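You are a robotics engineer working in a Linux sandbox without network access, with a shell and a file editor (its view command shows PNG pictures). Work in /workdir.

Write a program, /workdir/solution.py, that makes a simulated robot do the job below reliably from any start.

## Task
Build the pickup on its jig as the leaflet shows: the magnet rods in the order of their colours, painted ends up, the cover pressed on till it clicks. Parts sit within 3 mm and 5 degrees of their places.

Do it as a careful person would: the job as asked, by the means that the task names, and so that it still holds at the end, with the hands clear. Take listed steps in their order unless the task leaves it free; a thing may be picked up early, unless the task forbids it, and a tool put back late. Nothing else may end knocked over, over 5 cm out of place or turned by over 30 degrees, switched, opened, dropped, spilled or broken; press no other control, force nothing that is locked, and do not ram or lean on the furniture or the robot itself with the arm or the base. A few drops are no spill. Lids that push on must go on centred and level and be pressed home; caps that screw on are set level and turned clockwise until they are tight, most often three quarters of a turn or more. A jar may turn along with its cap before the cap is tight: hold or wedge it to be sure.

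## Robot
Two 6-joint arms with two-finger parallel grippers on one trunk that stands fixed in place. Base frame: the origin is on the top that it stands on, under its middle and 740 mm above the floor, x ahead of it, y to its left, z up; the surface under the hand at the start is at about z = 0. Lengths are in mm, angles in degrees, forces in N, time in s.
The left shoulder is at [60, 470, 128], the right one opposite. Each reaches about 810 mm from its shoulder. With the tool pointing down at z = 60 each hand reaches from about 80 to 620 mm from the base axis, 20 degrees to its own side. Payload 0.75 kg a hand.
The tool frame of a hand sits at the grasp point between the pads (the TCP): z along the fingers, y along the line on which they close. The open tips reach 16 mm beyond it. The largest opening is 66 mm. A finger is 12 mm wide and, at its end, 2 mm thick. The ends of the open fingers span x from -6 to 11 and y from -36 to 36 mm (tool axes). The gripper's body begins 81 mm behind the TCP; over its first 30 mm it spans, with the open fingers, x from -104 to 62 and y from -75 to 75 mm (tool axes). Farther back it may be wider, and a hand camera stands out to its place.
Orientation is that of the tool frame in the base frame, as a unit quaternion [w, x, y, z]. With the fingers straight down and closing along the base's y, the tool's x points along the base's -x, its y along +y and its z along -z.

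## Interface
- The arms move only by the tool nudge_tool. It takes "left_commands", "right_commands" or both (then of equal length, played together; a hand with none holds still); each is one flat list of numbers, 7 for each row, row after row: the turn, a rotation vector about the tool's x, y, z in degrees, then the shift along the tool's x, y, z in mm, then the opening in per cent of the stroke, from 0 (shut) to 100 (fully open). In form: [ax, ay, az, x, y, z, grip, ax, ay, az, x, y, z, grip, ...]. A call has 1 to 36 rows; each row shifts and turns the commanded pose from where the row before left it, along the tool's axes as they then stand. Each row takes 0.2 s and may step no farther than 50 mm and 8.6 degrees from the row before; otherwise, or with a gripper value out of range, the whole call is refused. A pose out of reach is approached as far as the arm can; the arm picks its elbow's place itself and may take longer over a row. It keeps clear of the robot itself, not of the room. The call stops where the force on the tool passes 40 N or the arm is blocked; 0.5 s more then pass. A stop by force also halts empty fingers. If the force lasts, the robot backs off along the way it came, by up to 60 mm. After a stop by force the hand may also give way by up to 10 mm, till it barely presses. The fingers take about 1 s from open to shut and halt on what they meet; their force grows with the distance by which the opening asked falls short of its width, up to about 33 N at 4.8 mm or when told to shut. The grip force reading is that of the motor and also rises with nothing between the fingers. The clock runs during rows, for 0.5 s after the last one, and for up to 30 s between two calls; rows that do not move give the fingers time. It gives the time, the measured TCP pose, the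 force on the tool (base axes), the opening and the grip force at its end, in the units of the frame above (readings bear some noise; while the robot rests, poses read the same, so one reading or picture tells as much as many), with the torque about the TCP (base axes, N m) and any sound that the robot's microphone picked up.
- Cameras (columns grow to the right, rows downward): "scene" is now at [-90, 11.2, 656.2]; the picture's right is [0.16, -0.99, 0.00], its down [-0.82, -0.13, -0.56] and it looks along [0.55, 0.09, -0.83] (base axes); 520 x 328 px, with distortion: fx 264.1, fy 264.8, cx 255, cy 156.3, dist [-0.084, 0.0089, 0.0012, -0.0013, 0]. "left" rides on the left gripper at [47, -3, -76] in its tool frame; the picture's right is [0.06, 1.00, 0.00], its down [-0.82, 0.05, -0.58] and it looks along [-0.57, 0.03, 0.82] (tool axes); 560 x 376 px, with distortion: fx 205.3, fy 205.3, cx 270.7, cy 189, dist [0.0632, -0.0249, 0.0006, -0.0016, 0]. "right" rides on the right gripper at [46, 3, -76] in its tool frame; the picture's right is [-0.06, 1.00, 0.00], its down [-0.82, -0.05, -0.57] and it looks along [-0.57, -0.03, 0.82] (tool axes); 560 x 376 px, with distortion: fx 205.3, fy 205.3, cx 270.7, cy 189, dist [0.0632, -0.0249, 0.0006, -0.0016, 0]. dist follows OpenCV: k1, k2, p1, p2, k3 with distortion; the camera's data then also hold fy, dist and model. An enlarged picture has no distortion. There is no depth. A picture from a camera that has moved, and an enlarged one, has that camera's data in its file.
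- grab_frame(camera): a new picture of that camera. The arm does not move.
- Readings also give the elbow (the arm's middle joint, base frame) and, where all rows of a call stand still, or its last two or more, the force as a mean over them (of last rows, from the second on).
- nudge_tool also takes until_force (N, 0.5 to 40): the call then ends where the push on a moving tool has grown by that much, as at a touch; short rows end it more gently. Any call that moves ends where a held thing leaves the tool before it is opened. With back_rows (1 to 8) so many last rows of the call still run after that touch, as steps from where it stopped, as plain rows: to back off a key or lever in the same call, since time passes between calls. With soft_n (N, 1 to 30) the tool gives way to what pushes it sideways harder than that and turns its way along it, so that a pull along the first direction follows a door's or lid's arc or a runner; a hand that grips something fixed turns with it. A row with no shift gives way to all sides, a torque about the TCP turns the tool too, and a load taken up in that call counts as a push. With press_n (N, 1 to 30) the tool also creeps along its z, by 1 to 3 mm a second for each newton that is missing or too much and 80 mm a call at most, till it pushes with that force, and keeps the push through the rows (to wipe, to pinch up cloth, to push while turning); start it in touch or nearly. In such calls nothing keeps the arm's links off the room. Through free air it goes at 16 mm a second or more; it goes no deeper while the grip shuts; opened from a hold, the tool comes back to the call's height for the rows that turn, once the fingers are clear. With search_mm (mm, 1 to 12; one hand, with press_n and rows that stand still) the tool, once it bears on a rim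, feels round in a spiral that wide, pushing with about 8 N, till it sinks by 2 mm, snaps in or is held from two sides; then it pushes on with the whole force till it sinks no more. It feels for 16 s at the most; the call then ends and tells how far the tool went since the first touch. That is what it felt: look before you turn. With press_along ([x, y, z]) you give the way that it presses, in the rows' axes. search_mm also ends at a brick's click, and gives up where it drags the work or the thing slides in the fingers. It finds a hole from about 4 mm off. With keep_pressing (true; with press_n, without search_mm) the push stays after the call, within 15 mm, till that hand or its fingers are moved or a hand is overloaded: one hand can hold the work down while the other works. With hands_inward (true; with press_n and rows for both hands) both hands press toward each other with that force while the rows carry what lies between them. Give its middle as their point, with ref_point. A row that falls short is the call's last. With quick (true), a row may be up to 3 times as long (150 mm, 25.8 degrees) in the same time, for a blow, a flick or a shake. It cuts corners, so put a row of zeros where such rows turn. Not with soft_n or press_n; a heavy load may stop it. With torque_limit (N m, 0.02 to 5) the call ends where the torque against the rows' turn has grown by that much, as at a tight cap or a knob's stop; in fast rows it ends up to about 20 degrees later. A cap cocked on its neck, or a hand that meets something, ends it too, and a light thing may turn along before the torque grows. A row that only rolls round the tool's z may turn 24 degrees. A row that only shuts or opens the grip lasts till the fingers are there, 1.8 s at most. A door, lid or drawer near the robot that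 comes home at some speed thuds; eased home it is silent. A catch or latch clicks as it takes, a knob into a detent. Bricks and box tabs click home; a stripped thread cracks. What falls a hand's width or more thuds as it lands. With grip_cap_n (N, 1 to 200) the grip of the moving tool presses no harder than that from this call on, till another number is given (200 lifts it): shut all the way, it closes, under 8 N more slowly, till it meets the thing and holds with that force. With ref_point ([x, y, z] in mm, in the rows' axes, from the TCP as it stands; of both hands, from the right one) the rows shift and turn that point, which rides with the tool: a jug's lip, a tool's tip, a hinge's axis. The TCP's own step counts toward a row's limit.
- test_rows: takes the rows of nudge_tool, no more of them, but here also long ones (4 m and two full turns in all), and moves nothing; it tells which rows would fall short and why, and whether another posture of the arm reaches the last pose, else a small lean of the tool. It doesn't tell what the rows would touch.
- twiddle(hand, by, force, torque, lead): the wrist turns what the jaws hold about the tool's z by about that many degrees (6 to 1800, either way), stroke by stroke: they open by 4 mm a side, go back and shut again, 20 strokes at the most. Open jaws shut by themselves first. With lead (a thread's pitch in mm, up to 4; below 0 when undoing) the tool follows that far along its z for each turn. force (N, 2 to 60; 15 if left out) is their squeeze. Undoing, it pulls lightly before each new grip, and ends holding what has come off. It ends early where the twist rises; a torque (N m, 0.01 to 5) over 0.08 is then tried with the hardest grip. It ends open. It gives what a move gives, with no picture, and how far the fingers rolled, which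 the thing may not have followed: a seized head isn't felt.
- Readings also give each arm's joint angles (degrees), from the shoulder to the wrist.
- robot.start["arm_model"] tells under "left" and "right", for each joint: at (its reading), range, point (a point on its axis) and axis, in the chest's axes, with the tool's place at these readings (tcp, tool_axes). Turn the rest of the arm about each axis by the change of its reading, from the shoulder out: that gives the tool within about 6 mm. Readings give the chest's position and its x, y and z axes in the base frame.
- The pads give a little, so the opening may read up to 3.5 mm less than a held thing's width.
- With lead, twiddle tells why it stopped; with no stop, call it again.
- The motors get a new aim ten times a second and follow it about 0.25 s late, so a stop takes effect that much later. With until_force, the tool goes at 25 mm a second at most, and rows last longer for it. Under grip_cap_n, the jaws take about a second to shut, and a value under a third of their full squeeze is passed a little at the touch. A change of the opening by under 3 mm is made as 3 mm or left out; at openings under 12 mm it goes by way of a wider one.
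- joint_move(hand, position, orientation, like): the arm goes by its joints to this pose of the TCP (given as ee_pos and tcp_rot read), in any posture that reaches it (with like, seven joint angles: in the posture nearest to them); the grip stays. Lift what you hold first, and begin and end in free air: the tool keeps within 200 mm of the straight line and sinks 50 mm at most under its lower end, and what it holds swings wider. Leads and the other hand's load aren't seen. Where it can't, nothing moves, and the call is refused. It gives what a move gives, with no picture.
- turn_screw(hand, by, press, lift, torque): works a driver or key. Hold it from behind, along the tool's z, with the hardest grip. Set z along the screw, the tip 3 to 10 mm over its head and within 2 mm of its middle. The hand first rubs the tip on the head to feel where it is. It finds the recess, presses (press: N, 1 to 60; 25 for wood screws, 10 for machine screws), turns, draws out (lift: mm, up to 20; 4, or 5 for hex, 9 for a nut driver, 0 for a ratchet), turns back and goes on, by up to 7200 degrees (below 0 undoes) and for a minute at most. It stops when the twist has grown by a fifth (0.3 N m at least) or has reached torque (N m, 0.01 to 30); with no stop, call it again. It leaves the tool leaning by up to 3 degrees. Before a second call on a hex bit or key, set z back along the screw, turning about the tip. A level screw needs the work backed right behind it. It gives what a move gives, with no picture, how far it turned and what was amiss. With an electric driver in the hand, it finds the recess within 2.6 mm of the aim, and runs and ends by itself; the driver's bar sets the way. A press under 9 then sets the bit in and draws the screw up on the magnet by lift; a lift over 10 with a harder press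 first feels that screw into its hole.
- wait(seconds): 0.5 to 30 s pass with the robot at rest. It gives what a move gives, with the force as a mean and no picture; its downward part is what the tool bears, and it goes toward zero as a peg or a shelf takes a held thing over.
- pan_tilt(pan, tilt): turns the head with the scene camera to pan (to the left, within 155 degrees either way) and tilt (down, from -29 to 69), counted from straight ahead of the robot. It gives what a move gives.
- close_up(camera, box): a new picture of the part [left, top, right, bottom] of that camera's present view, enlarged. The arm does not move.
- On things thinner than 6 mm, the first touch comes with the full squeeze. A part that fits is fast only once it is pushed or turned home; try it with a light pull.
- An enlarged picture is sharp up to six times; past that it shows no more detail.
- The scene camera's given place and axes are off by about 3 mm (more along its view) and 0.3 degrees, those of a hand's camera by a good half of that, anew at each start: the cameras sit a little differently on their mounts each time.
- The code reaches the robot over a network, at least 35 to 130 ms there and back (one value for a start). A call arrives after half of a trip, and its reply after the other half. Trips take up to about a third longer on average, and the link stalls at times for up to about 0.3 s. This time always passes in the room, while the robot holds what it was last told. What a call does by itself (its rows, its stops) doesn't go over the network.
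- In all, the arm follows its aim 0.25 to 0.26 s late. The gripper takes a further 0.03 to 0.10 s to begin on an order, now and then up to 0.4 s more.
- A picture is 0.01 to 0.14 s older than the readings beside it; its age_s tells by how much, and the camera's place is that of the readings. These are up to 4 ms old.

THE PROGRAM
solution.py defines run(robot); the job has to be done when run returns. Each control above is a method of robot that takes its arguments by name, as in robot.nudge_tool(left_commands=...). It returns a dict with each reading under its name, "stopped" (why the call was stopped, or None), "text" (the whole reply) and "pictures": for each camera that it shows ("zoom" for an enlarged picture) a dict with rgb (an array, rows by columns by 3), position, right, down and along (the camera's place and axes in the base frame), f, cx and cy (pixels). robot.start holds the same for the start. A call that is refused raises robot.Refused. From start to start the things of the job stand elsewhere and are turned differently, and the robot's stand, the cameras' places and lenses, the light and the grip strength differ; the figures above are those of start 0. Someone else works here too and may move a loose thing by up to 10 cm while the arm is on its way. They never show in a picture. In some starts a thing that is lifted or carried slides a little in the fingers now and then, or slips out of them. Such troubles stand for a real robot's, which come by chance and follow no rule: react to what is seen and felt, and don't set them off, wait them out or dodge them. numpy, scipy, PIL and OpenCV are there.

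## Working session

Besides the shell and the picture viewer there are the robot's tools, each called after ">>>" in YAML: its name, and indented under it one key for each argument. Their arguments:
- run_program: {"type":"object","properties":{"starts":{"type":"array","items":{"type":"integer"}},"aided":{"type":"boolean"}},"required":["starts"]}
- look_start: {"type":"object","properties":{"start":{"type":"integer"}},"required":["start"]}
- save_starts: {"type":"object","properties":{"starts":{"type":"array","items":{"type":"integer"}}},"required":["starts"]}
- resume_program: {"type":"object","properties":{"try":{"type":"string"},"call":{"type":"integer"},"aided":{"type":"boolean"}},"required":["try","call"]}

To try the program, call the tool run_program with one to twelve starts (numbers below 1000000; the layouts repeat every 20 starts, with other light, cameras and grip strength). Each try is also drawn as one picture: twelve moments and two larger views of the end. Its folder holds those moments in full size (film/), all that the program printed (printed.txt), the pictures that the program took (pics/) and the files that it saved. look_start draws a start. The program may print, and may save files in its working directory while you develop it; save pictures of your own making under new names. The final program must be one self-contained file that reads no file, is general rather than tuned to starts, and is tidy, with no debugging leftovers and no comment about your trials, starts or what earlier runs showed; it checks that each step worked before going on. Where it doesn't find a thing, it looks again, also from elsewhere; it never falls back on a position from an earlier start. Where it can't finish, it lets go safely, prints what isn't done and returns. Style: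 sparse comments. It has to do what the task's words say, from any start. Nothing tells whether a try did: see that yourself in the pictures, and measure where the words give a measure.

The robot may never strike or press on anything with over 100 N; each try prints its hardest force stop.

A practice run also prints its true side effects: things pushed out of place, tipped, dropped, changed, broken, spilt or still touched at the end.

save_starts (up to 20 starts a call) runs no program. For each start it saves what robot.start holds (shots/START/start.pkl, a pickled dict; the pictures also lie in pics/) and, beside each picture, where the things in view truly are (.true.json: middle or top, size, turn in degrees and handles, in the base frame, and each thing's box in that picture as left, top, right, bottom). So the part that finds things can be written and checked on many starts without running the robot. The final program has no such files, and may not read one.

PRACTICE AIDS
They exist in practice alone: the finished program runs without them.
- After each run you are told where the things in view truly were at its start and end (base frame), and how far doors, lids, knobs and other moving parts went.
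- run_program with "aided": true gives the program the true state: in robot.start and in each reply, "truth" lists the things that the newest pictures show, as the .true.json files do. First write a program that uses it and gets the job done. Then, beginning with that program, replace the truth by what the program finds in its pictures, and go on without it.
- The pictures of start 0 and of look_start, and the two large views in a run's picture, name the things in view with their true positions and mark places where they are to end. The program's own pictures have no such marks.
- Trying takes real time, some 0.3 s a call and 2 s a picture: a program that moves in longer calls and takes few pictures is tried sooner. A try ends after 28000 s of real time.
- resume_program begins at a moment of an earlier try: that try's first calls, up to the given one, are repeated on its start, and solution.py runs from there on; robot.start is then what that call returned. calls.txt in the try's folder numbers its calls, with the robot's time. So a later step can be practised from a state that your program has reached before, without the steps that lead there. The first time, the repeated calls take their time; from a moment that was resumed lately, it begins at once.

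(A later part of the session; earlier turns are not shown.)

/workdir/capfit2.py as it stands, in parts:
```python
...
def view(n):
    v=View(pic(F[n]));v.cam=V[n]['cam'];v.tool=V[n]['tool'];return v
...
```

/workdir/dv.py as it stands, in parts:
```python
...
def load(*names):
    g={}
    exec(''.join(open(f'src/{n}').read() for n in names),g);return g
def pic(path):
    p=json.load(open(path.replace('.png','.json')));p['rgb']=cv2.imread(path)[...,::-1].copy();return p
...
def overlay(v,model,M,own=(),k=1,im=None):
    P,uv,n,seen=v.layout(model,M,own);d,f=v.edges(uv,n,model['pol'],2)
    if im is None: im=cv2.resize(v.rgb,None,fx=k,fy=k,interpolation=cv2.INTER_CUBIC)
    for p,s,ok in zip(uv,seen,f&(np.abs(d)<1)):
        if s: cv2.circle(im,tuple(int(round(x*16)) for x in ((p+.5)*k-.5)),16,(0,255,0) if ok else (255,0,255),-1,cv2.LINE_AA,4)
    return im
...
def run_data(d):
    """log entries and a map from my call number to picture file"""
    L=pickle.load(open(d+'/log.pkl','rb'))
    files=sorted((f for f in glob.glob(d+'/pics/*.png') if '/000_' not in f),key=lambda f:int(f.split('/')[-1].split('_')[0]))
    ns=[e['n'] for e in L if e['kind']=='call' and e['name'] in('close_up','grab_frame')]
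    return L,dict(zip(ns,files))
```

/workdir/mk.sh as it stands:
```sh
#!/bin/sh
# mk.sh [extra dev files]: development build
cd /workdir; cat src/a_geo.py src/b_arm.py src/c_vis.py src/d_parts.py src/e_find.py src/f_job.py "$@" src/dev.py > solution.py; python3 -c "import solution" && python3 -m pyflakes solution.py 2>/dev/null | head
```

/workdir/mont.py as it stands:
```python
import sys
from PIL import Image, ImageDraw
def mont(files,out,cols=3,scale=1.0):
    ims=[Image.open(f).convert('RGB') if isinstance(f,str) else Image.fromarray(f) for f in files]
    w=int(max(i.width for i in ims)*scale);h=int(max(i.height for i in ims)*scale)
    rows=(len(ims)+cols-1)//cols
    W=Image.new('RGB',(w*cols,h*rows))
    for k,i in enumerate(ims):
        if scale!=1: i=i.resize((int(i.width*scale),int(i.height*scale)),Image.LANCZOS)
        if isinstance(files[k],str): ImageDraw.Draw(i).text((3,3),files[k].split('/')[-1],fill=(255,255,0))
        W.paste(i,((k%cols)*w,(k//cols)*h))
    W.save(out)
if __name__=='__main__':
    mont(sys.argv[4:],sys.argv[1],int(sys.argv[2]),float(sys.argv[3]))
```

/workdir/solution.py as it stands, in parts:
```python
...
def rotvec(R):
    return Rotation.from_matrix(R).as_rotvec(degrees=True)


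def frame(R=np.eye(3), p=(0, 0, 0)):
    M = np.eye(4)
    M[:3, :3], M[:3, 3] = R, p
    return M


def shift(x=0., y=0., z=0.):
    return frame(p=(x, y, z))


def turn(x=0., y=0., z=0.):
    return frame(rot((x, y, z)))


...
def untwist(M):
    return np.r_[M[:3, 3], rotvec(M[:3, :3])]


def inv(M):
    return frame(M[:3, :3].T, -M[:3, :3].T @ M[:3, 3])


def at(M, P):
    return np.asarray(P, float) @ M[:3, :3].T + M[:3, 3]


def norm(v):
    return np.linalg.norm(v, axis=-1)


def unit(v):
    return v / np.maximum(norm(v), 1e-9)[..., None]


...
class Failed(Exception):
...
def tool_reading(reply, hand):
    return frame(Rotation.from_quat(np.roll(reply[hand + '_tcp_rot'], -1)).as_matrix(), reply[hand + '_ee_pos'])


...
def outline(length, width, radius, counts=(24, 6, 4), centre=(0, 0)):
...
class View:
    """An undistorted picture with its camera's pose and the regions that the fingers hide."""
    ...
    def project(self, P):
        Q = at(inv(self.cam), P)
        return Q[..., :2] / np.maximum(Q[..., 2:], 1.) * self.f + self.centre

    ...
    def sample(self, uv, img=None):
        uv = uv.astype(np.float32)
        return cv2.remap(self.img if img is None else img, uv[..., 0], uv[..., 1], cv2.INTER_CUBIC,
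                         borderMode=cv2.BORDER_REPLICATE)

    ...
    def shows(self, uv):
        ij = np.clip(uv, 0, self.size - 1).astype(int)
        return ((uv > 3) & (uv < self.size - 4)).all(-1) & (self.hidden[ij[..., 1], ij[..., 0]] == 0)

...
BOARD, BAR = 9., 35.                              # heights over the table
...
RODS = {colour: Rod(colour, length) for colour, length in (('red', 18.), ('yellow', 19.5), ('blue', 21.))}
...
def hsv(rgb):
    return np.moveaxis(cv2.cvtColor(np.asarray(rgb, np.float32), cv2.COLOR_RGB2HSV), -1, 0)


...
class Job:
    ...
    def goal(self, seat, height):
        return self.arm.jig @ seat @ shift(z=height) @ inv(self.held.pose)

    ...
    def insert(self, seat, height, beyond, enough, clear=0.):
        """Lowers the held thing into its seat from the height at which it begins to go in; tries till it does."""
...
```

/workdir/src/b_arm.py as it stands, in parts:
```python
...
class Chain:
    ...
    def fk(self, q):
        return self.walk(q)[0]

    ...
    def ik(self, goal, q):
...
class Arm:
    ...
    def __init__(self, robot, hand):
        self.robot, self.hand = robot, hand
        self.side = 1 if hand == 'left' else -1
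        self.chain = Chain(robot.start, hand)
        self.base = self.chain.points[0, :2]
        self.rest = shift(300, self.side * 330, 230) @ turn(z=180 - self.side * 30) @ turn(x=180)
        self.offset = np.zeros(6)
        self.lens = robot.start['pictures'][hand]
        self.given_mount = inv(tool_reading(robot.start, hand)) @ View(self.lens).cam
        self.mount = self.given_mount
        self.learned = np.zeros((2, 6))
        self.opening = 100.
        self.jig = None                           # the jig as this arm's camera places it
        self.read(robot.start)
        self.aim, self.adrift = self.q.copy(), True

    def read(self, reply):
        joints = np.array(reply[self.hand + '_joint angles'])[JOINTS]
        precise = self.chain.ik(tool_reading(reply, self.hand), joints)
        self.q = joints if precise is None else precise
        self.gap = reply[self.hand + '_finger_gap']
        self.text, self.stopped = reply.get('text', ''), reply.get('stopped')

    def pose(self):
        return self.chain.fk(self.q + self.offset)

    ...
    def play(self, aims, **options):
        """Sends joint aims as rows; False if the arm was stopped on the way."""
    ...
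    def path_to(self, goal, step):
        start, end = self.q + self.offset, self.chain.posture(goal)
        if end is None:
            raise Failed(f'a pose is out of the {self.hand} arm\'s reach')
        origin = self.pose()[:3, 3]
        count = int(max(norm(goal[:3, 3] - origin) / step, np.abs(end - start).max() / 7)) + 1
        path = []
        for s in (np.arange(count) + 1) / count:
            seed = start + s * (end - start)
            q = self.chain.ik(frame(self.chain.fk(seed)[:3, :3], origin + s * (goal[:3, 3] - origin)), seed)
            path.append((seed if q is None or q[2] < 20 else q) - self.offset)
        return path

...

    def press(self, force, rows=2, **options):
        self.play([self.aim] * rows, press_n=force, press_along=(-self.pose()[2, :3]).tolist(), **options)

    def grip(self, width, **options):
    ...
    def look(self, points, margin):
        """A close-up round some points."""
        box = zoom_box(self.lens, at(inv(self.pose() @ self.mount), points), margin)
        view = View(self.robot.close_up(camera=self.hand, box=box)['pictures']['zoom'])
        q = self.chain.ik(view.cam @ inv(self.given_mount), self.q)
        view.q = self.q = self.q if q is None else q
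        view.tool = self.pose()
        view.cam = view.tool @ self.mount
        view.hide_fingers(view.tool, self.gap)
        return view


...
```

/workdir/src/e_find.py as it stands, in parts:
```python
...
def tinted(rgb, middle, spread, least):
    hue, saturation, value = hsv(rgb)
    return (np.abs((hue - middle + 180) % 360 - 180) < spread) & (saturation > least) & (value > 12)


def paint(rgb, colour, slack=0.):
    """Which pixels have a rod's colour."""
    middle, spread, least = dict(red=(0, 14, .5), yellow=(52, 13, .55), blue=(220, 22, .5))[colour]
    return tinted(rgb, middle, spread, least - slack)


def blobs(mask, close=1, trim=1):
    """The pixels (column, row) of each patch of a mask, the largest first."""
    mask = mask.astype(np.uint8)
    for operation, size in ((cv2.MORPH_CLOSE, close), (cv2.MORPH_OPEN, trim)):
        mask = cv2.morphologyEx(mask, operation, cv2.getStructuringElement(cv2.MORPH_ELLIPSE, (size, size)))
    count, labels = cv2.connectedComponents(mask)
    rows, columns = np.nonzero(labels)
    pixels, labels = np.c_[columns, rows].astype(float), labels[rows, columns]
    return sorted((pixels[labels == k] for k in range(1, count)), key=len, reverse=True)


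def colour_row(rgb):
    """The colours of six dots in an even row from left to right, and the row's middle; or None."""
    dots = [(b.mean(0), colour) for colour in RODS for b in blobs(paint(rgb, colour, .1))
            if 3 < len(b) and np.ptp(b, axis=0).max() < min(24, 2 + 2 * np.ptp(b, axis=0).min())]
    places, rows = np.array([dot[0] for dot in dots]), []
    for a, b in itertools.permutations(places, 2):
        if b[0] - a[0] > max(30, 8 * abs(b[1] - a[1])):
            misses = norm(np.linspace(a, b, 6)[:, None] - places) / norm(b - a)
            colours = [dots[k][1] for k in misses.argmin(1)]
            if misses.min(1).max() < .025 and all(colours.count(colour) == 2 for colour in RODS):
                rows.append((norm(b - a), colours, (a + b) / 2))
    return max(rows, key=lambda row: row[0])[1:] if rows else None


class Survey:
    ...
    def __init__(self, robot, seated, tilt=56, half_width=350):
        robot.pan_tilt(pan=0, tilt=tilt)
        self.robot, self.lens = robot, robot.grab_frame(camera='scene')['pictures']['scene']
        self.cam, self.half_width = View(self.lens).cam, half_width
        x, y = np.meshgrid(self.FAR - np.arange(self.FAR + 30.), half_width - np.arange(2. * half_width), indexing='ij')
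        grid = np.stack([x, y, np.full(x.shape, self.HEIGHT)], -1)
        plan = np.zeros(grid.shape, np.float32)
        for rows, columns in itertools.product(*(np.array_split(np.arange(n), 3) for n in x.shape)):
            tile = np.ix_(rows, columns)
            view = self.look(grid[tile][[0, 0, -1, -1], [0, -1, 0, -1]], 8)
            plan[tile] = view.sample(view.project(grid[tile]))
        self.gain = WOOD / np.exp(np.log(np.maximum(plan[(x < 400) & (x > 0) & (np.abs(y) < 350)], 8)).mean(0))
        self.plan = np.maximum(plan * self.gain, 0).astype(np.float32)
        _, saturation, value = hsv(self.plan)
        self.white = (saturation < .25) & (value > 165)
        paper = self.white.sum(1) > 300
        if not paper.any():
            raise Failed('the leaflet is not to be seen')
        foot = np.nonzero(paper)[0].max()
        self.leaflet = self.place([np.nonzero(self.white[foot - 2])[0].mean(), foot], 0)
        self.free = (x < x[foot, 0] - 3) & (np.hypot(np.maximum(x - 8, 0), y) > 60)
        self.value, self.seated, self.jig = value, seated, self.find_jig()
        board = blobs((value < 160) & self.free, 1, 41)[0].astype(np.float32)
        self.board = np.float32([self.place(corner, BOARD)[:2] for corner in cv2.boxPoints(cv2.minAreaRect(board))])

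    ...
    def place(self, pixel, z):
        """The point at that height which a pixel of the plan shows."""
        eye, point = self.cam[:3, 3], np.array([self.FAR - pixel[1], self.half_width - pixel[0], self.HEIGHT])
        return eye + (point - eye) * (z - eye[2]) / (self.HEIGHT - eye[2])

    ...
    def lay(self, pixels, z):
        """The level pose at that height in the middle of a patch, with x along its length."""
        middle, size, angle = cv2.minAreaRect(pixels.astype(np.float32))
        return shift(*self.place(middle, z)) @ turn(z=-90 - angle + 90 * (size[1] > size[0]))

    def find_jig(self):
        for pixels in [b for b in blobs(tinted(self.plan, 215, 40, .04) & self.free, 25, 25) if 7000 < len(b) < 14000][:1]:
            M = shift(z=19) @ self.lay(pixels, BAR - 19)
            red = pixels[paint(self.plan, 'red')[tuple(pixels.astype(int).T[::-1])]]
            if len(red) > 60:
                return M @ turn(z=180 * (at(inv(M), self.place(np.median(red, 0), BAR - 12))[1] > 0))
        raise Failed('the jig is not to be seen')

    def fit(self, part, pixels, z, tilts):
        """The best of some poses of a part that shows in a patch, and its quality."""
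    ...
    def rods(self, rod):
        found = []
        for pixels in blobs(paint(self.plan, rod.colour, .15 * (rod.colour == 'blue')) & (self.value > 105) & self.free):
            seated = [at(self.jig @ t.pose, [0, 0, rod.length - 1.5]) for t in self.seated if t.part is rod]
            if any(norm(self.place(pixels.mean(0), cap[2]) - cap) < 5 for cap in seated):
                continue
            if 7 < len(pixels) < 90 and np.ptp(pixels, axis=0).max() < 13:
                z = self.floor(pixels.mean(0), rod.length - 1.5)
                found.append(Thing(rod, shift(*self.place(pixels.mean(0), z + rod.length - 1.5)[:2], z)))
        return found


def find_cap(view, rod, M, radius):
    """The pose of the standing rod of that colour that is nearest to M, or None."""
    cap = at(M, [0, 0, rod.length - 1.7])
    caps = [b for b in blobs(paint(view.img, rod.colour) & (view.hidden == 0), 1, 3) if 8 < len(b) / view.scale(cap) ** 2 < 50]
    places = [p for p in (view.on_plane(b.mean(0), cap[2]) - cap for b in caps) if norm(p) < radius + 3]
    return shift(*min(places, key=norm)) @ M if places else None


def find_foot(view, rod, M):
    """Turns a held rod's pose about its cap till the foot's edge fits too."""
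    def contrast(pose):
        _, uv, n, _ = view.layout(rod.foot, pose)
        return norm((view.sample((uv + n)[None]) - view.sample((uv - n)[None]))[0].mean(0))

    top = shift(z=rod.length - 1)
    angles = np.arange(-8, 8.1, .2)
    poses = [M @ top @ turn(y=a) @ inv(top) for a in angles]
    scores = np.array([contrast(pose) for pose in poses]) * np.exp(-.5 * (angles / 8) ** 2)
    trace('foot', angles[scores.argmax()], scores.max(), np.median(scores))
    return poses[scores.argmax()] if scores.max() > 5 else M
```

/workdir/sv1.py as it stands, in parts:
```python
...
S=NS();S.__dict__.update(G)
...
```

```bash
cd /workdir && cat > /tmp/t.py <<'E'
import sys; sys.path.insert(0,'/workdir')
from dv import *
import solution as S
np.set_printoptions(precision=3,suppress=True,linewidth=200)
for s in (107,100,102):
    d=f'runs/016_start{s}';L,P=run_data(d);last=None;res={'left':[],'right':[]}
    for e in L:
        if e['kind']!='call': continue
        if 'left_ee_pos' in e['reply']: last=e['reply']
        if e['name']=='close_up' and e['args']['camera']!='scene':
            h=e['args']['camera'];p=json.load(open(P[e['n']][:-3]+'json'));p['rgb']=np.zeros((4,4,3),np.uint8)
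            res[h].append(S.inv(S.tool_reading(last,h))@S.View(p).cam);keys=list(e['reply'])
    print(keys)
    for h in res:
        M=res[h][0];D=np.array([S.untwist(m@S.inv(M)) for m in res[h]]);print(s,h,len(D),M[:3,3],np.median(D,0),D.std(0))
    print(json.load(open(d+'/pics/000_right.json')))
print(last['text'])
E
python3 /tmp/t.py; cat runs/016_start107/calls.txt | head -3
```

```text
['stopped', 'text', '3.39 times; it has an f, cx and cy of its own']
107 left 41 [ 45.776  -3.013 -76.345] [ 0.252 -0.028  0.023  0.039  0.03  -0.014] [0.242 0.19  0.147 0.056 0.052 0.046]
107 right 65 [ 46.      1.724 -76.332] [-0.176  0.22   0.116  0.    -0.023 -0.019] [0.26  0.194 0.158 0.054 0.067 0.046]
{'position': [241.5, -4.2, 296.3], 'right': [0.0502, 0.9986, -0.0203], 'down': [0.8233, -0.0298, 0.5668], 'along': [0.5654, -0.0451, -0.8236], 'f': 205.3, 'cx': 270.7, 'cy': 189.0, 'fy': 205.3, 'dist': [0.0632, -0.0249, 0.0006, -0.0016, 0], 'model': 'radial', 'age_s': 0.043}
['stopped', 'text', '2.06 times; it has an f, cx and cy of its own']
100 left 66 [ 45.45   -2.872 -76.576] [ 0.404  0.126  0.204  0.009  0.032 -0.051] [0.329 0.252 0.144 0.045 0.052 0.049]
100 right 40 [ 45.704   2.394 -76.107] [-0.387  0.731 -0.009 -0.077  0.041 -0.074] [0.233 0.354 0.127 0.046 0.048 0.048]
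{'position': [237.7, -44.2, 330.3], 'right': [0.0506, 0.9986, -0.0202], 'down': [0.8234, -0.0302, 0.5667], 'along': [0.5652, -0.0453, -0.8237], 'f': 205.3, 'cx': 270.7, 'cy': 189.0, 'fy': 205.3, 'dist': [0.0632, -0.0249, 0.0006, -0.0016, 0], 'model': 'radial', 'age_s': 0.027}
['stopped', 'text', '2.01 times; it has an f, cx and cy of its own']
102 left 50 [ 46.096  -3.342 -76.194] [ 0.011  0.095 -0.193  0.002  0.134 -0.012] [0.38  0.336 0.144 0.058 0.071 0.045]
102 right 62 [ 45.913   1.769 -76.16 ] [-0.226  0.062 -0.001  0.018  0.017 -0.054] [0.321 0.349 0.148 0.058 0.042 0.043]
{'position': [285.9, -116.6, 297.2], 'right': [0.0506, 0.9985, -0.0196], 'down': [0.8246, -0.0307, 0.5648], 'along': [0.5634, -0.0448, -0.825], 'f': 205.3, 'cx': 270.7, 'cy': 189.0, 'fy': 205.3, 'dist': [0.0632, -0.0249, 0.0006, -0.0016, 0], 'model': 'radial', 'age_s': 0.039}
time_s: 469.6
left_ee_pos: [302.1, 339.3, 230.5]
left_tcp_rot: [-0.009, 0.248, 0.968, 0.022]
left_contact_force: [0.0, 0.4, 0.3]
left_wrist_torque: [0.03, 0.06, -0.02]
left_finger_gap: 19.4
left_grip_force: 0.0
left_joint angles: [29.9, -14.8, 0.0, 105.4, -2.2, 91.1, 1.2]
left_elbow: [43.1, 479.9, 433.0]
right_ee_pos: [297.9, -333.0, 233.9]
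right_tcp_rot: [-0.02, -0.267, 0.963, -0.008]
right_contact_force: [-4.1, -1.6, -3.0]
right_wrist_torque: [-0.08, 0.08, -0.08]
right_finger_gap: 33.1
right_grip_force: 0.1
right_joint angles: [30.1, -14.4, 0.0, 104.4, -0.2, 92.5, -0.9]
right_elbow: [45.9, -477.9, 433.0]
right joints allow a turn about the tool's z of: [170.0, -170.0]
chest position: [-0.0, -0.0, 128.1]
chest axes: [[1.0, 0.0, 0.0], [0.0, 1.0, 0.0], [0.0, 0.0, 1.0]]
head pan, tilt: [0.0, 56.1]
1 1.2 s joint_move
2 3.4 s joint_move
3 4.8 s pan_tilt
```

```bash
cd /workdir && cat > /tmp/t.py <<'E'
import sys; sys.path.insert(0,'/workdir')
from dv import *
import solution as S
np.set_printoptions(precision=2,suppress=True,linewidth=200)
for d in sorted(glob.glob('shots/*'))[:12]:
    st=pickle.load(open(d+'/start.pkl','rb'))
    o=[]
    for h in('left','right'):
        M=S.inv(S.tool_reading(st,h))@S.View(st['pictures'][h]).cam;o+=[M[:3,3],S.rotvec(M[:3,:3])]
    print(d,*o)
d='runs/016_start107';L,P=run_data(d)
for e in L:
    if e['kind']!='call': continue
    if 'left_ee_pos' in e['reply']: last=e['reply']
    if e['name']=='close_up' and e['args']['camera']=='right' and e['n']>250:
        p=json.load(open(P[e['n']][:-3]+'json'));p['rgb']=np.zeros((4,4,3),np.uint8)
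        M=S.inv(S.tool_reading(last,'right'))@S.View(p).cam
        print(e['n'],M[:3,3],S.rotvec(M[:3,:3]),last['right_ee_pos'])
E
python3 /tmp/t.py
```

```text
shots/0 [ 46.51  -3.26 -76.33] [-28.1  -26.42  83.62] [ 46.44   3.54 -76.42] [-26.81 -28.41  90.19]
shots/1 [ 46.32  -2.35 -76.61] [-28.07 -26.55  83.63] [ 47.26   1.9  -76.49] [-26.89 -28.54  90.18]
shots/10 [ 46.32  -2.97 -76.41] [-28.13 -26.48  83.63] [ 47.15   2.85 -76.12] [-26.96 -28.44  90.14]
shots/11 [ 47.16  -2.34 -76.81] [-28.   -26.55  83.57] [ 45.67   1.52 -76.59] [-26.78 -28.63  90.18]
shots/12 [ 46.29  -2.74 -76.22] [-28.13 -26.46  83.54] [ 46.36   2.05 -76.49] [-26.84 -28.59  90.21]
shots/13 [ 46.5   -2.45 -76.59] [-28.07 -26.52  83.62] [ 46.54   1.49 -76.17] [-26.9  -28.62  90.32]
shots/14 [ 46.25  -2.99 -76.52] [-28.07 -26.52  83.63] [ 46.82   3.57 -76.41] [-26.98 -28.59  90.28]
shots/15 [ 46.06  -2.8  -76.52] [-28.01 -26.36  83.71] [ 47.36   2.71 -76.49] [-26.85 -28.47  90.32]
shots/16 [ 45.56  -2.8  -76.53] [-28.07 -26.49  83.49] [ 47.5    2.86 -76.19] [-26.83 -28.53  90.14]
shots/17 [ 46.72  -3.32 -76.32] [-27.96 -26.54  83.7 ] [ 46.28   3.74 -76.34] [-26.86 -28.57  90.22]
shots/18 [ 46.16  -3.46 -76.51] [-28.13 -26.46  83.59] [ 46.63   3.99 -76.06] [-27.07 -28.51  90.16]
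shots/19 [ 46.2   -2.49 -76.41] [-28.11 -26.35  83.65] [ 46.96   1.86 -76.38] [-26.79 -28.44  90.23]
255 [ 45.81   1.74 -76.05] [-26.92 -28.67  90.25] [179.6, 41.6, 74.8]
260 [ 46.47   1.92 -76.22] [-26.82 -28.52  90.2 ] [179.2, 40.3, 114.0]
261 [ 46.55   1.92 -76.34] [-26.77 -28.47  90.21] [179.2, 40.3, 114.0]
264 [ 45.74   1.99 -75.9 ] [-27.   -28.65  90.19] [206.9, -84.2, 83.3]
266 [ 45.65   2.2  -76.26] [-26.88 -28.63  90.24] [206.4, -84.4, 51.9]
270 [ 45.84   2.36 -76.2 ] [-26.81 -28.66  90.15] [204.2, -83.8, 34.8]
274 [ 45.55   2.44 -76.02] [-26.83 -28.75  90.28] [203.4, -83.8, 99.8]
277 [ 45.74   1.86 -76.37] [-26.88 -28.58  90.13] [178.8, 29.5, 96.7]
279 [ 45.53   1.73 -76.05] [-26.96 -28.65  90.15] [179.9, 31.2, 81.6]
284 [ 45.9    2.   -76.09] [-26.89 -28.62  90.21] [182.0, 33.0, 77.8]
286 [ 45.81   1.94 -76.25] [-26.91 -28.5   90.22] [180.0, 31.4, 81.8]
292 [ 45.32   1.94 -76.54] [-26.8  -28.66  90.27] [181.5, 31.2, 77.5]
294 [ 45.83   1.98 -76.01] [-26.97 -28.65  90.23] [181.3, 31.1, 82.1]
300 [ 45.88   1.94 -76.31] [-26.77 -28.6   90.22] [180.8, 31.5, 77.5]
302 [ 46.05   1.87 -76.08] [-26.85 -28.69  90.13] [180.4, 31.3, 82.0]
307 [ 45.7    2.01 -76.05] [-26.84 -28.75  90.24] [180.6, 30.3, 77.5]
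309 [ 45.81   1.94 -76.25] [-26.93 -28.62  90.26] [180.8, 32.6, 82.2]
315 [ 45.79   1.9  -76.08] [-26.81 -28.54  90.18] [181.6, 30.1, 77.8]
317 [ 46.01   1.69 -76.28] [-26.92 -28.53  90.23] [179.9, 31.8, 81.5]
323 [ 46.3    1.91 -75.95] [-26.95 -28.7   90.21] [181.5, 29.2, 78.0]
325 [ 45.96   1.87 -76.06] [-26.9  -28.7   90.17] [181.7, 31.2, 80.6]
331 [ 45.83   1.9  -75.8 ] [-26.82 -28.54  90.22] [181.2, 31.9, 77.8]
333 [ 45.62   1.79 -76.2 ] [-26.81 -28.66  90.21] [180.2, 31.1, 78.8]
338 [ 45.94   1.61 -75.95] [-26.89 -28.62  90.2 ] [181.2, 29.6, 77.9]
340 [ 46.27   2.08 -76.14] [-26.91 -28.62  90.21] [180.0, 30.6, 80.3]
346 [ 45.88   1.84 -76.38] [-26.79 -28.73  90.28] [181.1, 30.3, 77.7]
348 [ 46.18   1.62 -76.63] [-26.9  -28.57  90.29] [179.9, 31.1, 79.8]
353 [ 45.74   1.67 -76.25] [-26.88 -28.66  90.26] [181.1, 30.5, 78.0]
355 [ 45.74   1.77 -76.  ] [-26.88 -28.63  90.11] [180.2, 30.8, 81.3]
361 [ 45.76   1.56 -76.09] [-26.9  -28.76  90.12] [180.7, 29.6, 77.6]
363 [ 46.     2.2  -76.21] [-26.88 -28.69  90.2 ] [179.5, 29.5, 81.0]
369 [ 45.77   2.02 -76.21] [-26.78 -28.62  90.25] [181.1, 29.3, 77.8]
```

```bash
cd /workdir && cat >> dv.py <<'E'
def views(d,S):
    """(log entry, hand, View) for each traced view of a run"""
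    L,P=run_data(d);cam={e['n']:e['args']['camera'] for e in L if e['kind']=='call' and e['name'] in('close_up','grab_frame')}
    for e in L:
        if e['kind']=='view' and e['n'] in P:
            v=S.View(pic(P[e['n']]));v.cam=e['cam'];v.tool=e['tool'];v.blocks=e['blocks']
            if 'hidden' in e: v.hidden=np.unpackbits(e['hidden'])[:v.hidden.size].reshape(v.hidden.shape)
            yield e,cam[e['n']],v
E
cat > col.py <<'E'
from dv import *
import solution as S
st={}
def hs(c):
    h,s,v=S.hsv(np.float32(c)[None,None]);return [(h[0,0]+60)%360-60,s[0,0],v[0,0]]
for d in sorted(glob.glob('runs/01[56]_start*')):
    gain={}
    for e,h,v in views(d,S):
        if h=='scene': continue
        M=e['poses'][0]
        if e['name']=='jig_jig' and h not in gain:
            def med(P):
                uv=v.project(S.at(M,P));uv=uv[v.shows(uv)];return np.median(v.sample(uv[None])[0],0)
            b=med(np.c_[S.outline(140,96,3)[0],np.full(76,-26)]);j=med(np.c_[S.outline(112,68,3)[0],np.full(76,-12)])
            gain[h]=np.array([122,100,80.])/b;gain[h]/=gain[h].mean();print(d,h,b.round(),j.round(),np.round(hs(j*gain[h]),2),gain[h])
        if 'rod' in e.get('part','') and not e['name'].startswith('nocap'):
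            r=S.RODS[e['part'].split()[0]];eye=S.unit(S.at(S.inv(M),v.cam[:3,3])*[1,1,0])
            for nm,P in(('top',[0,0,r.length]),('band',eye*2.5+[0,0,r.length-2.2]),('body',eye*2.5+[0,0,r.length-7]),('side',np.cross(eye,[0,0,5])+[0,0,r.length-2])):
                c=v.sample(v.project(S.at(M,[P]))[None])[0,0]
                st.setdefault((e['name'],nm),[]).append(hs(np.maximum(c*gain[h],1)))
for k in sorted(st):
    a=np.array(st[k]);print(k,len(a),*[np.percentile(a[:,i],[2,10,50,90,98]).round(2 if i==1 else 0) for i in range(3)])
E
python3 col.py
```

```text
runs/015_start0 left [143. 125. 103.] [108. 108. 118.] [-53.97   0.06 113.42] [1.05 0.99 0.96]
runs/015_start12 left [108. 109.  90.] [99. 88. 85.] [  9.53   0.33 114.64] [1.15 0.94 0.91]
runs/015_start12 right [112.  99.  82.] [105. 121. 126.] [184.58   0.08 120.06] [1.06 0.99 0.95]
runs/015_start15 left [110. 100.  86.] [87. 87. 95.] [-7.86  0.1  95.39] [1.1  0.99 0.92]
runs/015_start15 right [149. 127. 108.] [147. 149. 148.] [ 44.8    0.08 153.33] [1.04 1.01 0.95]
runs/015_start19 left [105.  93.  88.] [98. 95. 90.] [ 37.37   0.28 108.78] [1.11 1.02 0.87]
runs/015_start19 right [138. 126. 111.] [136. 152. 158.] [ 66.87   0.06 151.63] [1.1 1.  0.9]
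runs/015_start3 left [106.  97.  89.] [83. 86. 91.] [28.73  0.15 93.5 ] [1.12 1.   0.88]
runs/015_start3 right [129. 112.  94.] [122. 139. 146.] [174.57   0.07 139.28] [1.05 1.   0.95]
runs/015_start7 left [107. 105.  86.] [97. 86. 88.] [  1.65   0.27 110.27] [1.13 0.95 0.92]
runs/015_start7 right [115.  98.  81.] [114. 126. 126.] [151.99   0.05 124.67] [1.04 0.99 0.97]
runs/016_start100 left [76. 73. 64.] [67. 67. 75.] [-8.18  0.14 75.81] [1.14 0.97 0.89]
runs/016_start100 right [88. 75. 63.] [84. 90. 89.] [89.77  0.06 89.8 ] [1.04 1.   0.95]
runs/016_start101 left [82. 83. 69.] [72. 74. 77.] [-0.78  0.16 83.04] [1.16 0.94 0.9 ]
runs/016_start101 right [118.  96.  77.] [114. 114. 111.] [ 87.4    0.03 114.77] [0.99 1.   1.  ]
runs/016_start102 left [99. 87. 69.] [82. 79. 82.] [-24.48   0.1   85.37] [1.04 0.97 0.98]
runs/016_start102 right [124.  99.  76.] [113. 118. 113.] [178.17   0.07 117.41] [0.97 1.   1.03]
runs/016_start103 left [71. 71. 63.] [61. 57. 58.] [12.89  0.3  72.01] [1.17 0.96 0.86]
runs/016_start103 right [98. 85. 72.] [ 92. 106. 112.] [183.69   0.07 105.46] [1.06 1.   0.94]
runs/016_start104 left [79. 67. 55.] [68. 61. 65.] [-16.39   0.13  69.76] [1.03 1.   0.97]
runs/016_start104 right [108.  93.  75.] [104. 110. 105.] [ 66.59   0.05 108.28] [1.04 0.99 0.98]
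runs/016_start107 left [73. 70. 60.] [70. 61. 60.] [11.86  0.32 79.35] [1.13 0.96 0.91]
runs/016_start107 right [99. 86. 71.] [ 95. 106. 104.] [116.94   0.06 105.4 ] [1.05 0.99 0.96]
('check_blue', 'band') 7 [217. 217. 218. 219. 219.] [0.74 0.75 0.8  0.84 0.85] [59. 60. 70. 76. 79.]
('check_blue', 'body') 7 [-9. -1. 22. 30. 31.] [0.09 0.1  0.13 0.16 0.18] [19. 21. 28. 38. 39.]
('check_blue', 'side') 7 [13. 14. 15. 19. 23.] [0.1  0.1  0.12 0.12 0.12] [48. 50. 65. 71. 74.]
('check_blue', 'top') 7 [223. 223. 224. 226. 226.] [0.41 0.43 0.46 0.47 0.47] [163. 171. 211. 231. 240.]
('check_red', 'band') 16 [3. 3. 4. 4. 5.] [0.86 0.89 0.92 0.93 0.93] [ 59.  66.  93. 133. 153.]
('check_red', 'body') 16 [ 6. 12. 17. 22. 24.] [0.1  0.11 0.19 0.27 0.29] [50. 50. 56. 73. 76.]
('check_red', 'side') 16 [15. 16. 19. 22. 26.] [0.12 0.13 0.19 0.26 0.29] [53. 53. 64. 78. 81.]
('check_red', 'top') 16 [4. 4. 4. 5. 5.] [0.54 0.55 0.77 0.81 0.83] [200. 204. 232. 266. 268.]
('check_yellow', 'band') 8 [38. 39. 41. 43. 43.] [0.97 0.97 0.98 0.99 0.99] [ 91.  92. 104. 132. 141.]
('check_yellow', 'body') 8 [16. 17. 23. 28. 34.] [0.13 0.13 0.15 0.22 0.24] [35. 37. 47. 58. 59.]
('check_yellow', 'side') 8 [20. 20. 22. 26. 26.] [0.13 0.14 0.15 0.23 0.24] [48. 51. 60. 73. 77.]
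('check_yellow', 'top') 8 [39. 40. 42. 56. 59.] [0.47 0.48 0.63 0.83 0.84] [209. 219. 244. 251. 256.]
('held_blue', 'band') 56 [222. 223. 227. 238. 256.] [0.21 0.31 0.59 0.68 0.75] [27. 30. 34. 46. 51.]
('held_blue', 'body') 56 [10. 16. 21. 29. 34.] [0.29 0.32 0.54 0.64 0.65] [ 15.  31.  48.  85. 114.]
('held_blue', 'side') 56 [-46. -36. -12.  16. 264.] [0.08 0.09 0.11 0.19 0.24] [28. 32. 37. 45. 47.]
('held_blue', 'top') 56 [226. 229. 232. 241. 250.] [0.19 0.22 0.27 0.32 0.33] [24. 34. 67. 75. 82.]
('held_red', 'band') 73 [ 2.  3.  5. 11. 13.] [0.54 0.74 0.84 0.93 0.95] [ 34.  43.  60.  91. 118.]
('held_red', 'body') 73 [ 6. 10. 23. 30. 32.] [0.14 0.22 0.39 0.47 0.75] [ 10.  22.  53. 105. 152.]
('held_red', 'side') 73 [11. 13. 17. 20. 25.] [0.33 0.39 0.45 0.55 0.6 ] [32. 38. 47. 59. 70.]
('held_red', 'top') 73 [ 3.  5.  7.  9. 19.] [0.36 0.38 0.59 0.73 0.89] [ 33.  39.  64.  92. 129.]
('held_yellow', 'band') 58 [34. 35. 38. 40. 41.] [0.74 0.81 0.9  0.97 0.98] [40. 46. 61. 79. 92.]
('held_yellow', 'body') 58 [ 6. 16. 25. 32. 34.] [0.17 0.22 0.37 0.51 0.64] [ 21.  28.  47.  98. 137.]
('held_yellow', 'side') 58 [29. 30. 34. 37. 38.] [0.39 0.44 0.49 0.55 0.58] [33. 36. 50. 57. 65.]
('held_yellow', 'top') 58 [33. 34. 37. 39. 39.] [0.47 0.53 0.57 0.69 0.73] [ 52.  61.  79. 104. 109.]
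('see_blue', 'band') 25 [220. 221. 223. 233. 235.] [0.39 0.44 0.62 0.73 0.74] [58. 61. 76. 89. 90.]
('see_blue', 'body') 25 [28. 28. 30. 32. 34.] [0.49 0.53 0.57 0.61 0.62] [47. 56. 66. 88. 92.]
('see_blue', 'side') 25 [27. 28. 30. 32. 32.] [0.48 0.5  0.52 0.54 0.56] [128. 139. 169. 223. 229.]
('see_blue', 'top') 25 [220. 221. 222. 223. 223.] [0.55 0.58 0.63 0.66 0.67] [ 85.  90. 138. 173. 181.]
('see_red', 'band') 65 [2. 4. 5. 6. 8.] [0.7  0.83 0.89 0.91 0.91] [ 57.  73. 114. 154. 168.]
('see_red', 'body') 65 [22. 23. 27. 31. 51.] [0.1  0.32 0.41 0.49 0.51] [42. 45. 54. 70. 79.]
('see_red', 'side') 65 [ 22.  23.  27.  30. 128.] [0.06 0.34 0.37 0.48 0.49] [ 72.  79. 107. 137. 150.]
('see_red', 'top') 65 [3. 3. 4. 5. 6.] [0.71 0.73 0.79 0.84 0.85] [106. 129. 159. 200. 236.]
('see_yellow', 'band') 27 [37. 38. 40. 42. 44.] [0.86 0.88 0.93 0.95 0.97] [ 87.  90. 110. 158. 212.]
('see_yellow', 'body') 27 [25. 25. 29. 33. 34.] [0.35 0.37 0.44 0.47 0.47] [47. 50. 60. 72. 80.]
('see_yellow', 'side') 27 [24. 25. 29. 32. 32.] [0.32 0.34 0.4  0.51 0.62] [ 48.  73. 111. 169. 174.]
('see_yellow', 'top') 27 [37. 38. 41. 44. 44.] [0.57 0.62 0.8  0.86 0.88] [104. 121. 194. 232. 243.]
```

```bash
cd /workdir && for s in 100 101 102 103 104 107; do echo == $s; grep '\] held' runs/016_start$s/say.txt | python3 -c "
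import sys,re
for l in sys.stdin:
    v=[float(x) for x in l.split('[')[2].split(']')[0].split()]
    if sum(x*x for x in v[:3])>2.2: print(l.strip())
"; done; python3 - <<'E'
from dv import *
for s in (100,104):
    L,P=run_data(f'runs/016_start{s}')
    for e in L:
        if e['kind']=='call' and 'press_n' in e['args']:
            h=[k for k in e['args'] if 'commands' in k][0].split('_')[0];r=e['reply']
            print(s,e['n'],e['args']['press_n'],r['time_s'],r[h+'_ee_pos'],r[h+'_contact_force'],r[h+'_finger_gap'],[l for l in r['text'].split('\n') if not l.startswith(('left','right','chest','head','time'))])
E
```

```text
== 100
[331 439s] held cover [ 0.44  0.18  2.44 -0.11  1.17 -0.  ] 0.53
[333 440s] held cover [-0.28 -0.15 -1.46 -0.06 -0.38  0.1 ] 0.57
== 101
== 102
[35 29s] held plate [ 1.9   0.08  0.33 -0.36  0.08  0.34] 0.75
== 103
[41 39s] held plate [-0.05 -0.06  2.22  0.03 -0.46  0.11] 0.65
[107 141s] held red rod [-1.53  0.06 -0.02 -0.    1.19 -0.  ] 0.84
[149 200s] held red rod [-2.81 -0.25  1.36  0.02 -0.   -0.  ] 0.55
[155 206s] held red rod [-2.81 -0.05  0.93  0.   -0.    0.  ] 0.3
== 104
[100 124s] held red rod [-3.    0.09  0.77 -0.01 -0.01  0.  ] 0.48
[102 126s] held red rod [ 2.62 -0.08 -1.79  0.   -0.8  -0.  ] 0.77
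[251 346s] held blue rod [-3.04 -0.22  0.75  0.02 -0.01  0.  ] 0.45
[257 352s] held blue rod [ 3.12  0.15 -0.29 -0.01  0.6  -0.  ] 0.75
[302 417s] held cover [ 0.84 -0.1   1.94 -0.26 -2.69 -0.03] 0.66
[304 419s] held cover [ 0.03  0.06 -1.62 -0.03 -2.63 -0.17] 0.69
== 107
[217 270s] held yellow rod [-1.33  0.07  1.12 -0.01  2.42 -0.  ] 0.86
100 330 6 438.6 [275.4, 34.5, 59.8] [0.6, -3.5, 7.3] 17.8 []
100 332 14 439.8 [275.5, 34.3, 59.5] [-0.8, -0.6, 15.8] 18.1 []
100 334 22 441.0 [275.3, 34.1, 59.3] [-1.9, 3.4, 21.3] 18.1 []
100 336 30 442.1 [274.8, 34.3, 57.9] [-4.4, 8.2, 30.9] 18.1 ['heard: snap']
104 311 6 429.1 [273.7, 43.5, 60.4] [-1.5, -3.6, 3.3] 17.9 []
104 313 14 430.3 [274.0, 43.9, 59.2] [-1.1, -3.7, 15.8] 17.9 []
104 315 22 431.5 [274.1, 44.0, 59.1] [-3.8, -9.4, 21.1] 17.9 []
104 317 30 432.8 [274.5, 43.7, 58.1] [-4.2, -12.9, 28.0] 18.1 []
```

```bash
cd /workdir && python3 - <<'E'
s=open('src/b_arm.py').read()
s=s.replace("""        self.given_mount = inv(tool_reading(robot.start, hand)) @ View(self.lens).cam
        self.mount = self.given_mount
""","""        self.mount = inv(tool_reading(robot.start, hand)) @ View(self.lens).cam
""")
s=s.replace("""        q = self.chain.ik(view.cam @ inv(self.given_mount), self.q)
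        view.q = self.q = self.q if q is None else q
        view.tool = self.pose()
""","""        view.tool = self.pose()
""")
s=s.replace("""        self.read(robot.start)
""","""        self.snapped = False
        self.read(robot.start)
""")
s=s.replace("""reply.get('stopped')
""","""reply.get('stopped')
        self.snapped |= 'snap' in self.text or 'click' in self.text
""")
s=s.replace("""            q = self.chain.ik(frame(self.chain.fk(seed)[:3, :3], origin + s * (goal[:3, 3] - origin)), seed)
""","""            pose = self.chain.fk(seed)
            point = origin + s * (goal[:3, 3] - origin)
            out = pose[:2, 3] - self.base if norm((goal[:3, 3] - origin)[:2]) > 60 else point[:2] - self.base
            q = self.chain.ik(frame(pose[:3, :3], np.r_[self.base + out, point[2]]), seed)
""")
s=s.replace("""            out = pose[:2, 3] - self.base if norm((goal[:3, 3] - origin)[:2]) > 60 else point[:2] - self.base
            q = self.chain.ik(frame(pose[:3, :3], np.r_[self.base + out, point[2]]), seed)
""","""            if norm((goal[:3, 3] - origin)[:2]) > 60:     # a swing round the shoulder keeps the elbow in
                point[:2] = pose[:2, 3]
            q = self.chain.ik(frame(pose[:3, :3], point), seed)
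""")
s=s.replace("""    def press(self, force, rows=2, **options):
        self.play([self.aim] * rows, press_n=force, press_along=(-self.pose()[2, :3]).tolist(), **options)
""","""    def press(self, force, rows):
        self.play([self.aim] * rows, press_n=force, press_along=(-self.pose()[2, :3]).tolist())
""")
open('src/b_arm.py','w').write(s)

s=open('src/e_find.py').read()
a=s.index("def paint("); b=s.index("def blobs(")
s=s[:a]+'''def paint(rgb, colour):
    """How strongly pixels have a rod's colour; paint lies above 1."""
    weights = dict(red=(2.5, -4.25, 1.75), yellow=(0, 2.75, -2.75), blue=(0, -5, 5))[colour]
    return rgb @ np.array(weights) / (rgb.max(-1) + 6)


'''+s[b:]
s=s.replace("blobs(paint(rgb, colour, .1))","blobs(paint(rgb, colour) > .9)")
s=s.replace("blobs(paint(self.plan, rod.colour, .15 * (rod.colour == 'blue')) & (self","blobs((paint(self.plan, rod.colour) > 1) & (self")
s=s.replace("blobs(paint(view.img, rod.colour) & (view.hidden == 0), 1, 3)","blobs((paint(view.img, rod.colour) > 1) & (view.hidden == 0), 5, 5)")
a=s.index("        for pixels in [b for b in blobs(tinted(self.plan, 215"); b=s.index("        raise Failed('the jig is not to be seen')")
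s=s[:a]+'''        for pixels in [b for b in blobs(tinted(self.plan, 215, 40, .04) & self.free, 9, 7) if 3500 < len(b) < 13000][:1]:
            M = shift(z=19) @ self.lay(pixels, BAR - 19)
            red = at(inv(M), self.place(np.argwhere((paint(self.plan, 'red') > 1) & (self.value > 105))[:, ::-1], BAR - 12))
            sides = [((np.abs(red[:, 0]) < 32) & (np.abs(red[:, 1] - y) < 7)).sum() for y in (-33, 33)]
            if max(sides) > 50:
                return M @ turn(z=180 * np.argmax(sides))
'''+s[b:]
s=s.replace("""        eye, point = self.cam[:3, 3], np.array([self.FAR - pixel[1], self.half_width - pixel[0], self.HEIGHT])
""","""        eye, point = self.cam[:3, 3], [self.FAR, self.half_width, self.HEIGHT] - np.asarray(pixel) @ [[0, 1, 0], [1, 0, 0]]
""")
s=s.replace('''def find_foot(''','''def find_held_cap(view, rod, M):
    """Slides a held rod's pose along the slit between the fingers to where its paint begins."""
    def score(pose):
        paints = [paint(view.sample(view.project(at(pose, [[[x, y, rod.length - z] for y in (-1, 0, 1) for x, z in places]]))), rod.colour)
                  for places in ([(2.4, 3.4), (2.4, 2.4), (2.4, 1.4), (.5, 0)], [(2.4, 4.7), (2.4, 5.7), (2.4, 6.7)])]
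        return np.clip(paints[0], .3, 1.3).mean() - np.clip(paints[1], .3, 1.3).mean()

    across = unit(np.cross(view.tool[:3, 1], at(M, [0, 0, rod.length]) - view.cam[:3, 3]))
    best = max(np.arange(-8, 8.1, .2), key=lambda s: score(shift(*across * s) @ M) - .02 * abs(s))
    return shift(*across * best) @ M, score(shift(*across * best) @ M)


def find_foot(''')
open('src/e_find.py','w').write(s)
E
./mk.sh; python3 sv1.py | cut -d'|' -f1,4 | cut -c1-200
cat > hc.py <<'E'
from dv import *
import solution as S
import copy
S.trace=lambda *a:None
n=0;sc=[];bad=[]
for d in sorted(glob.glob(sys.argv[1])):
    for e,h,v in views(d,S):
        if h=='scene' or 'rod' not in e.get('part',''): continue
        r=S.RODS[e['part'].split()[0]]
        if e['name'].startswith('held'):
            v.hidden[:]=0;M=e['prior'];st,s=S.find_held_cap(v,r,M)
            F,q=S.fit(v,r.edges,st,(1,.4,1,.2,.2,.01),reaches=(5,4,3,2,2))
            cap=lambda M:S.at(M,[0,0,r.length]);dd=S.at(S.inv(F),cap(e['poses'][0]))-[0,0,r.length]
            sc.append([s,q,S.norm(cap(st)-cap(F))])
            if S.norm(dd)>1 or s<.3 or q<.5: print(d,e['n'],e['part'],round(s,2),round(q,2),dd);bad.append(overlay(v,r.edges,F))
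        elif e['name'].startswith(('see','nocap')):
            c=S.find_cap(v,r,e['poses'][0],5);n+=1
            if c is None or S.norm((c-e['poses'][0])[:3,3])>1: print('CAP',d,e['n'],e['part'],None if c is None else (c-e['poses'][0])[:3,3])
print(n,np.percentile(sc,[1,10,50,90,99],axis=0))
bad=[cv2.resize(b,(420,282)) for b in bad[:12]];bad+=[0*bad[0]]*(-len(bad)%4)
cv2.imwrite('/tmp/a.png',np.vstack([np.hstack(bad[i:i+4]) for i in range(0,len(bad),4)])[...,::-1])
E
python3 hc.py 'runs/01[56]_start*'
```

```text
runs/015_start19 92 red rod 0.99 0.41 [-0.56  0.03 -0.68]
runs/015_start19 103 red rod 0.94 0.14 [-1.94 -0.05  0.76]
runs/016_start103 149 red rod 0.87 0.77 [-2.78 -0.21  1.34]
runs/016_start103 155 red rod 0.88 0.8 [-5.19 -0.28  2.74]
runs/016_start104 100 red rod 1.0 0.82 [-3.03  0.03  0.9 ]
CAP runs/016_start104 185 yellow rod [ 0.02 -1.74 -0.  ]
runs/016_start104 251 blue rod 0.97 0.75 [-2.99 -0.18  0.74]
runs/016_start104 257 blue rod 0.96 0.66 [ 1.12 -0.02  1.45]
118 [[0.54 0.49 0.02]
 [0.79 0.61 0.06]
 [0.91 0.75 0.19]
 [0.99 0.86 0.32]
 [1.   0.91 0.48]]Traceback (most recent call last):
  File "/workdir/sv1.py", line 26, in <module>
    s=S.Survey(Fake(d),[]);out=[d[9:],''.join(c[0] for c in s.order())]
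  File "<string>", line 693, in __init__
  File "<string>", line 730, in find_jig
AttributeError: 'Survey' object has no attribute 'value'
```

```bash
cd /workdir && sed -i 's/        self.value, self.seated, self.jig = value, seated, self.find_jig()/        self.value, self.seated = value, seated\n        self.jig = self.find_jig()/' src/e_find.py && ./mk.sh; python3 sv1.py | sed 's/| p.*| c[^r]*//' | cut -c1-200
```

```text
start0 rybbry leaf [194.   1.] jig [3. 4.] 35 0.0 r2/2 y2/2 [-7.  3.  9.] [ 265. -242.    9.] b2/2 1.4
start1 rybbry leaf [198. -31.] jig [-3. -0.] 35 0.0 r2/2 y2/2 b2/2 1.4
start2 rybbry leaf [179.  38.] jig [-2. -4.] 35 0.0 r2/2 y2/2 b2/2 1.3
start3 rybbry leaf [188.  61.] jig [5. 3.] 35 0.0 r2/2 y2/2 [-4.  1.  0.] [  92. -251.    0.] b2/2 1.4
start4 rybbry leaf [193. -44.] jig [1. 4.] 35 0.5 r2/2 y2/2 b2/2 1.4
start5 rybbry leaf [184.  40.] jig [-4.  3.] 35 0.0 r2/2 y2/2 b2/2 1.4
start6 rybbry leaf [187.  -8.] jig [1. 4.] 35 0.0 r2/2 y2/2 b2/2 1.8
start7 rybbry leaf [192.   1.] jig [ 1. -2.] 35 0.0 r2/2 y2/2 b2/2 1.5
start8 rybbry leaf [199. -19.] jig [ 4. -7.] 35 0.0 r2/2 y2/2 b2/2 1.6
start9 rybbry leaf [178. -49.] jig [-1. -1.] 35 0.0 r2/2 y2/2 b2/2 1.3
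start10 rybbry leaf [200. -15.] jig [-1. -2.] 35 0.0 r2/2 y2/2 b2/2 1.4
start11 rybbry leaf [192.  36.] jig [0. 1.] 35 0.0 r2/2 y2/2 b2/2 1.4
start12 rybbry leaf [198.   7.] jig [ 2. -1.] 35 0.0 r2/2 y2/2 b2/2 1.5
start13 rybbry leaf [186. -93.] jig [-1. -4.] 35 0.0 r2/2 y2/2 b2/2 1.3
start14 rybbry leaf [198.  30.] jig [-1.  6.] 35 0.0 r2/2 y2/1 [-264.   12.   -9.] [  17. -175.    0.] b2/2 1.5
start15 rybbry leaf [194.   0.] jig [4. 5.] 35 0.0 r2/2 y2/2 b2/2 1.4
start16 rybbry leaf [186. -49.] jig [-1.  2.] 35 0.0 r2/2 y2/2 b2/2 1.6
start17 rybbry leaf [194.   1.] jig [4. 3.] 35 0.0 r2/2 y2/2 b2/2 1.3
start18 rybbry leaf [191.  -0.] jig [3. 5.] 35 0.0 r2/2 y2/2 b2/2 1.9
start19 rybbry leaf [189.  24.] jig [ 1. -5.] 35 0.0 r2/2 y2/2 b2/2 1.4
start20 rybbry leaf [192.   0.] jig [-6. -0.] 35 0.0 r2/2 y2/2 b2/2 1.5
start27 rybbry leaf [194.   1.] jig [-4.  1.] 35 0.0 r2/2 y2/2 b2/2 1.5
```

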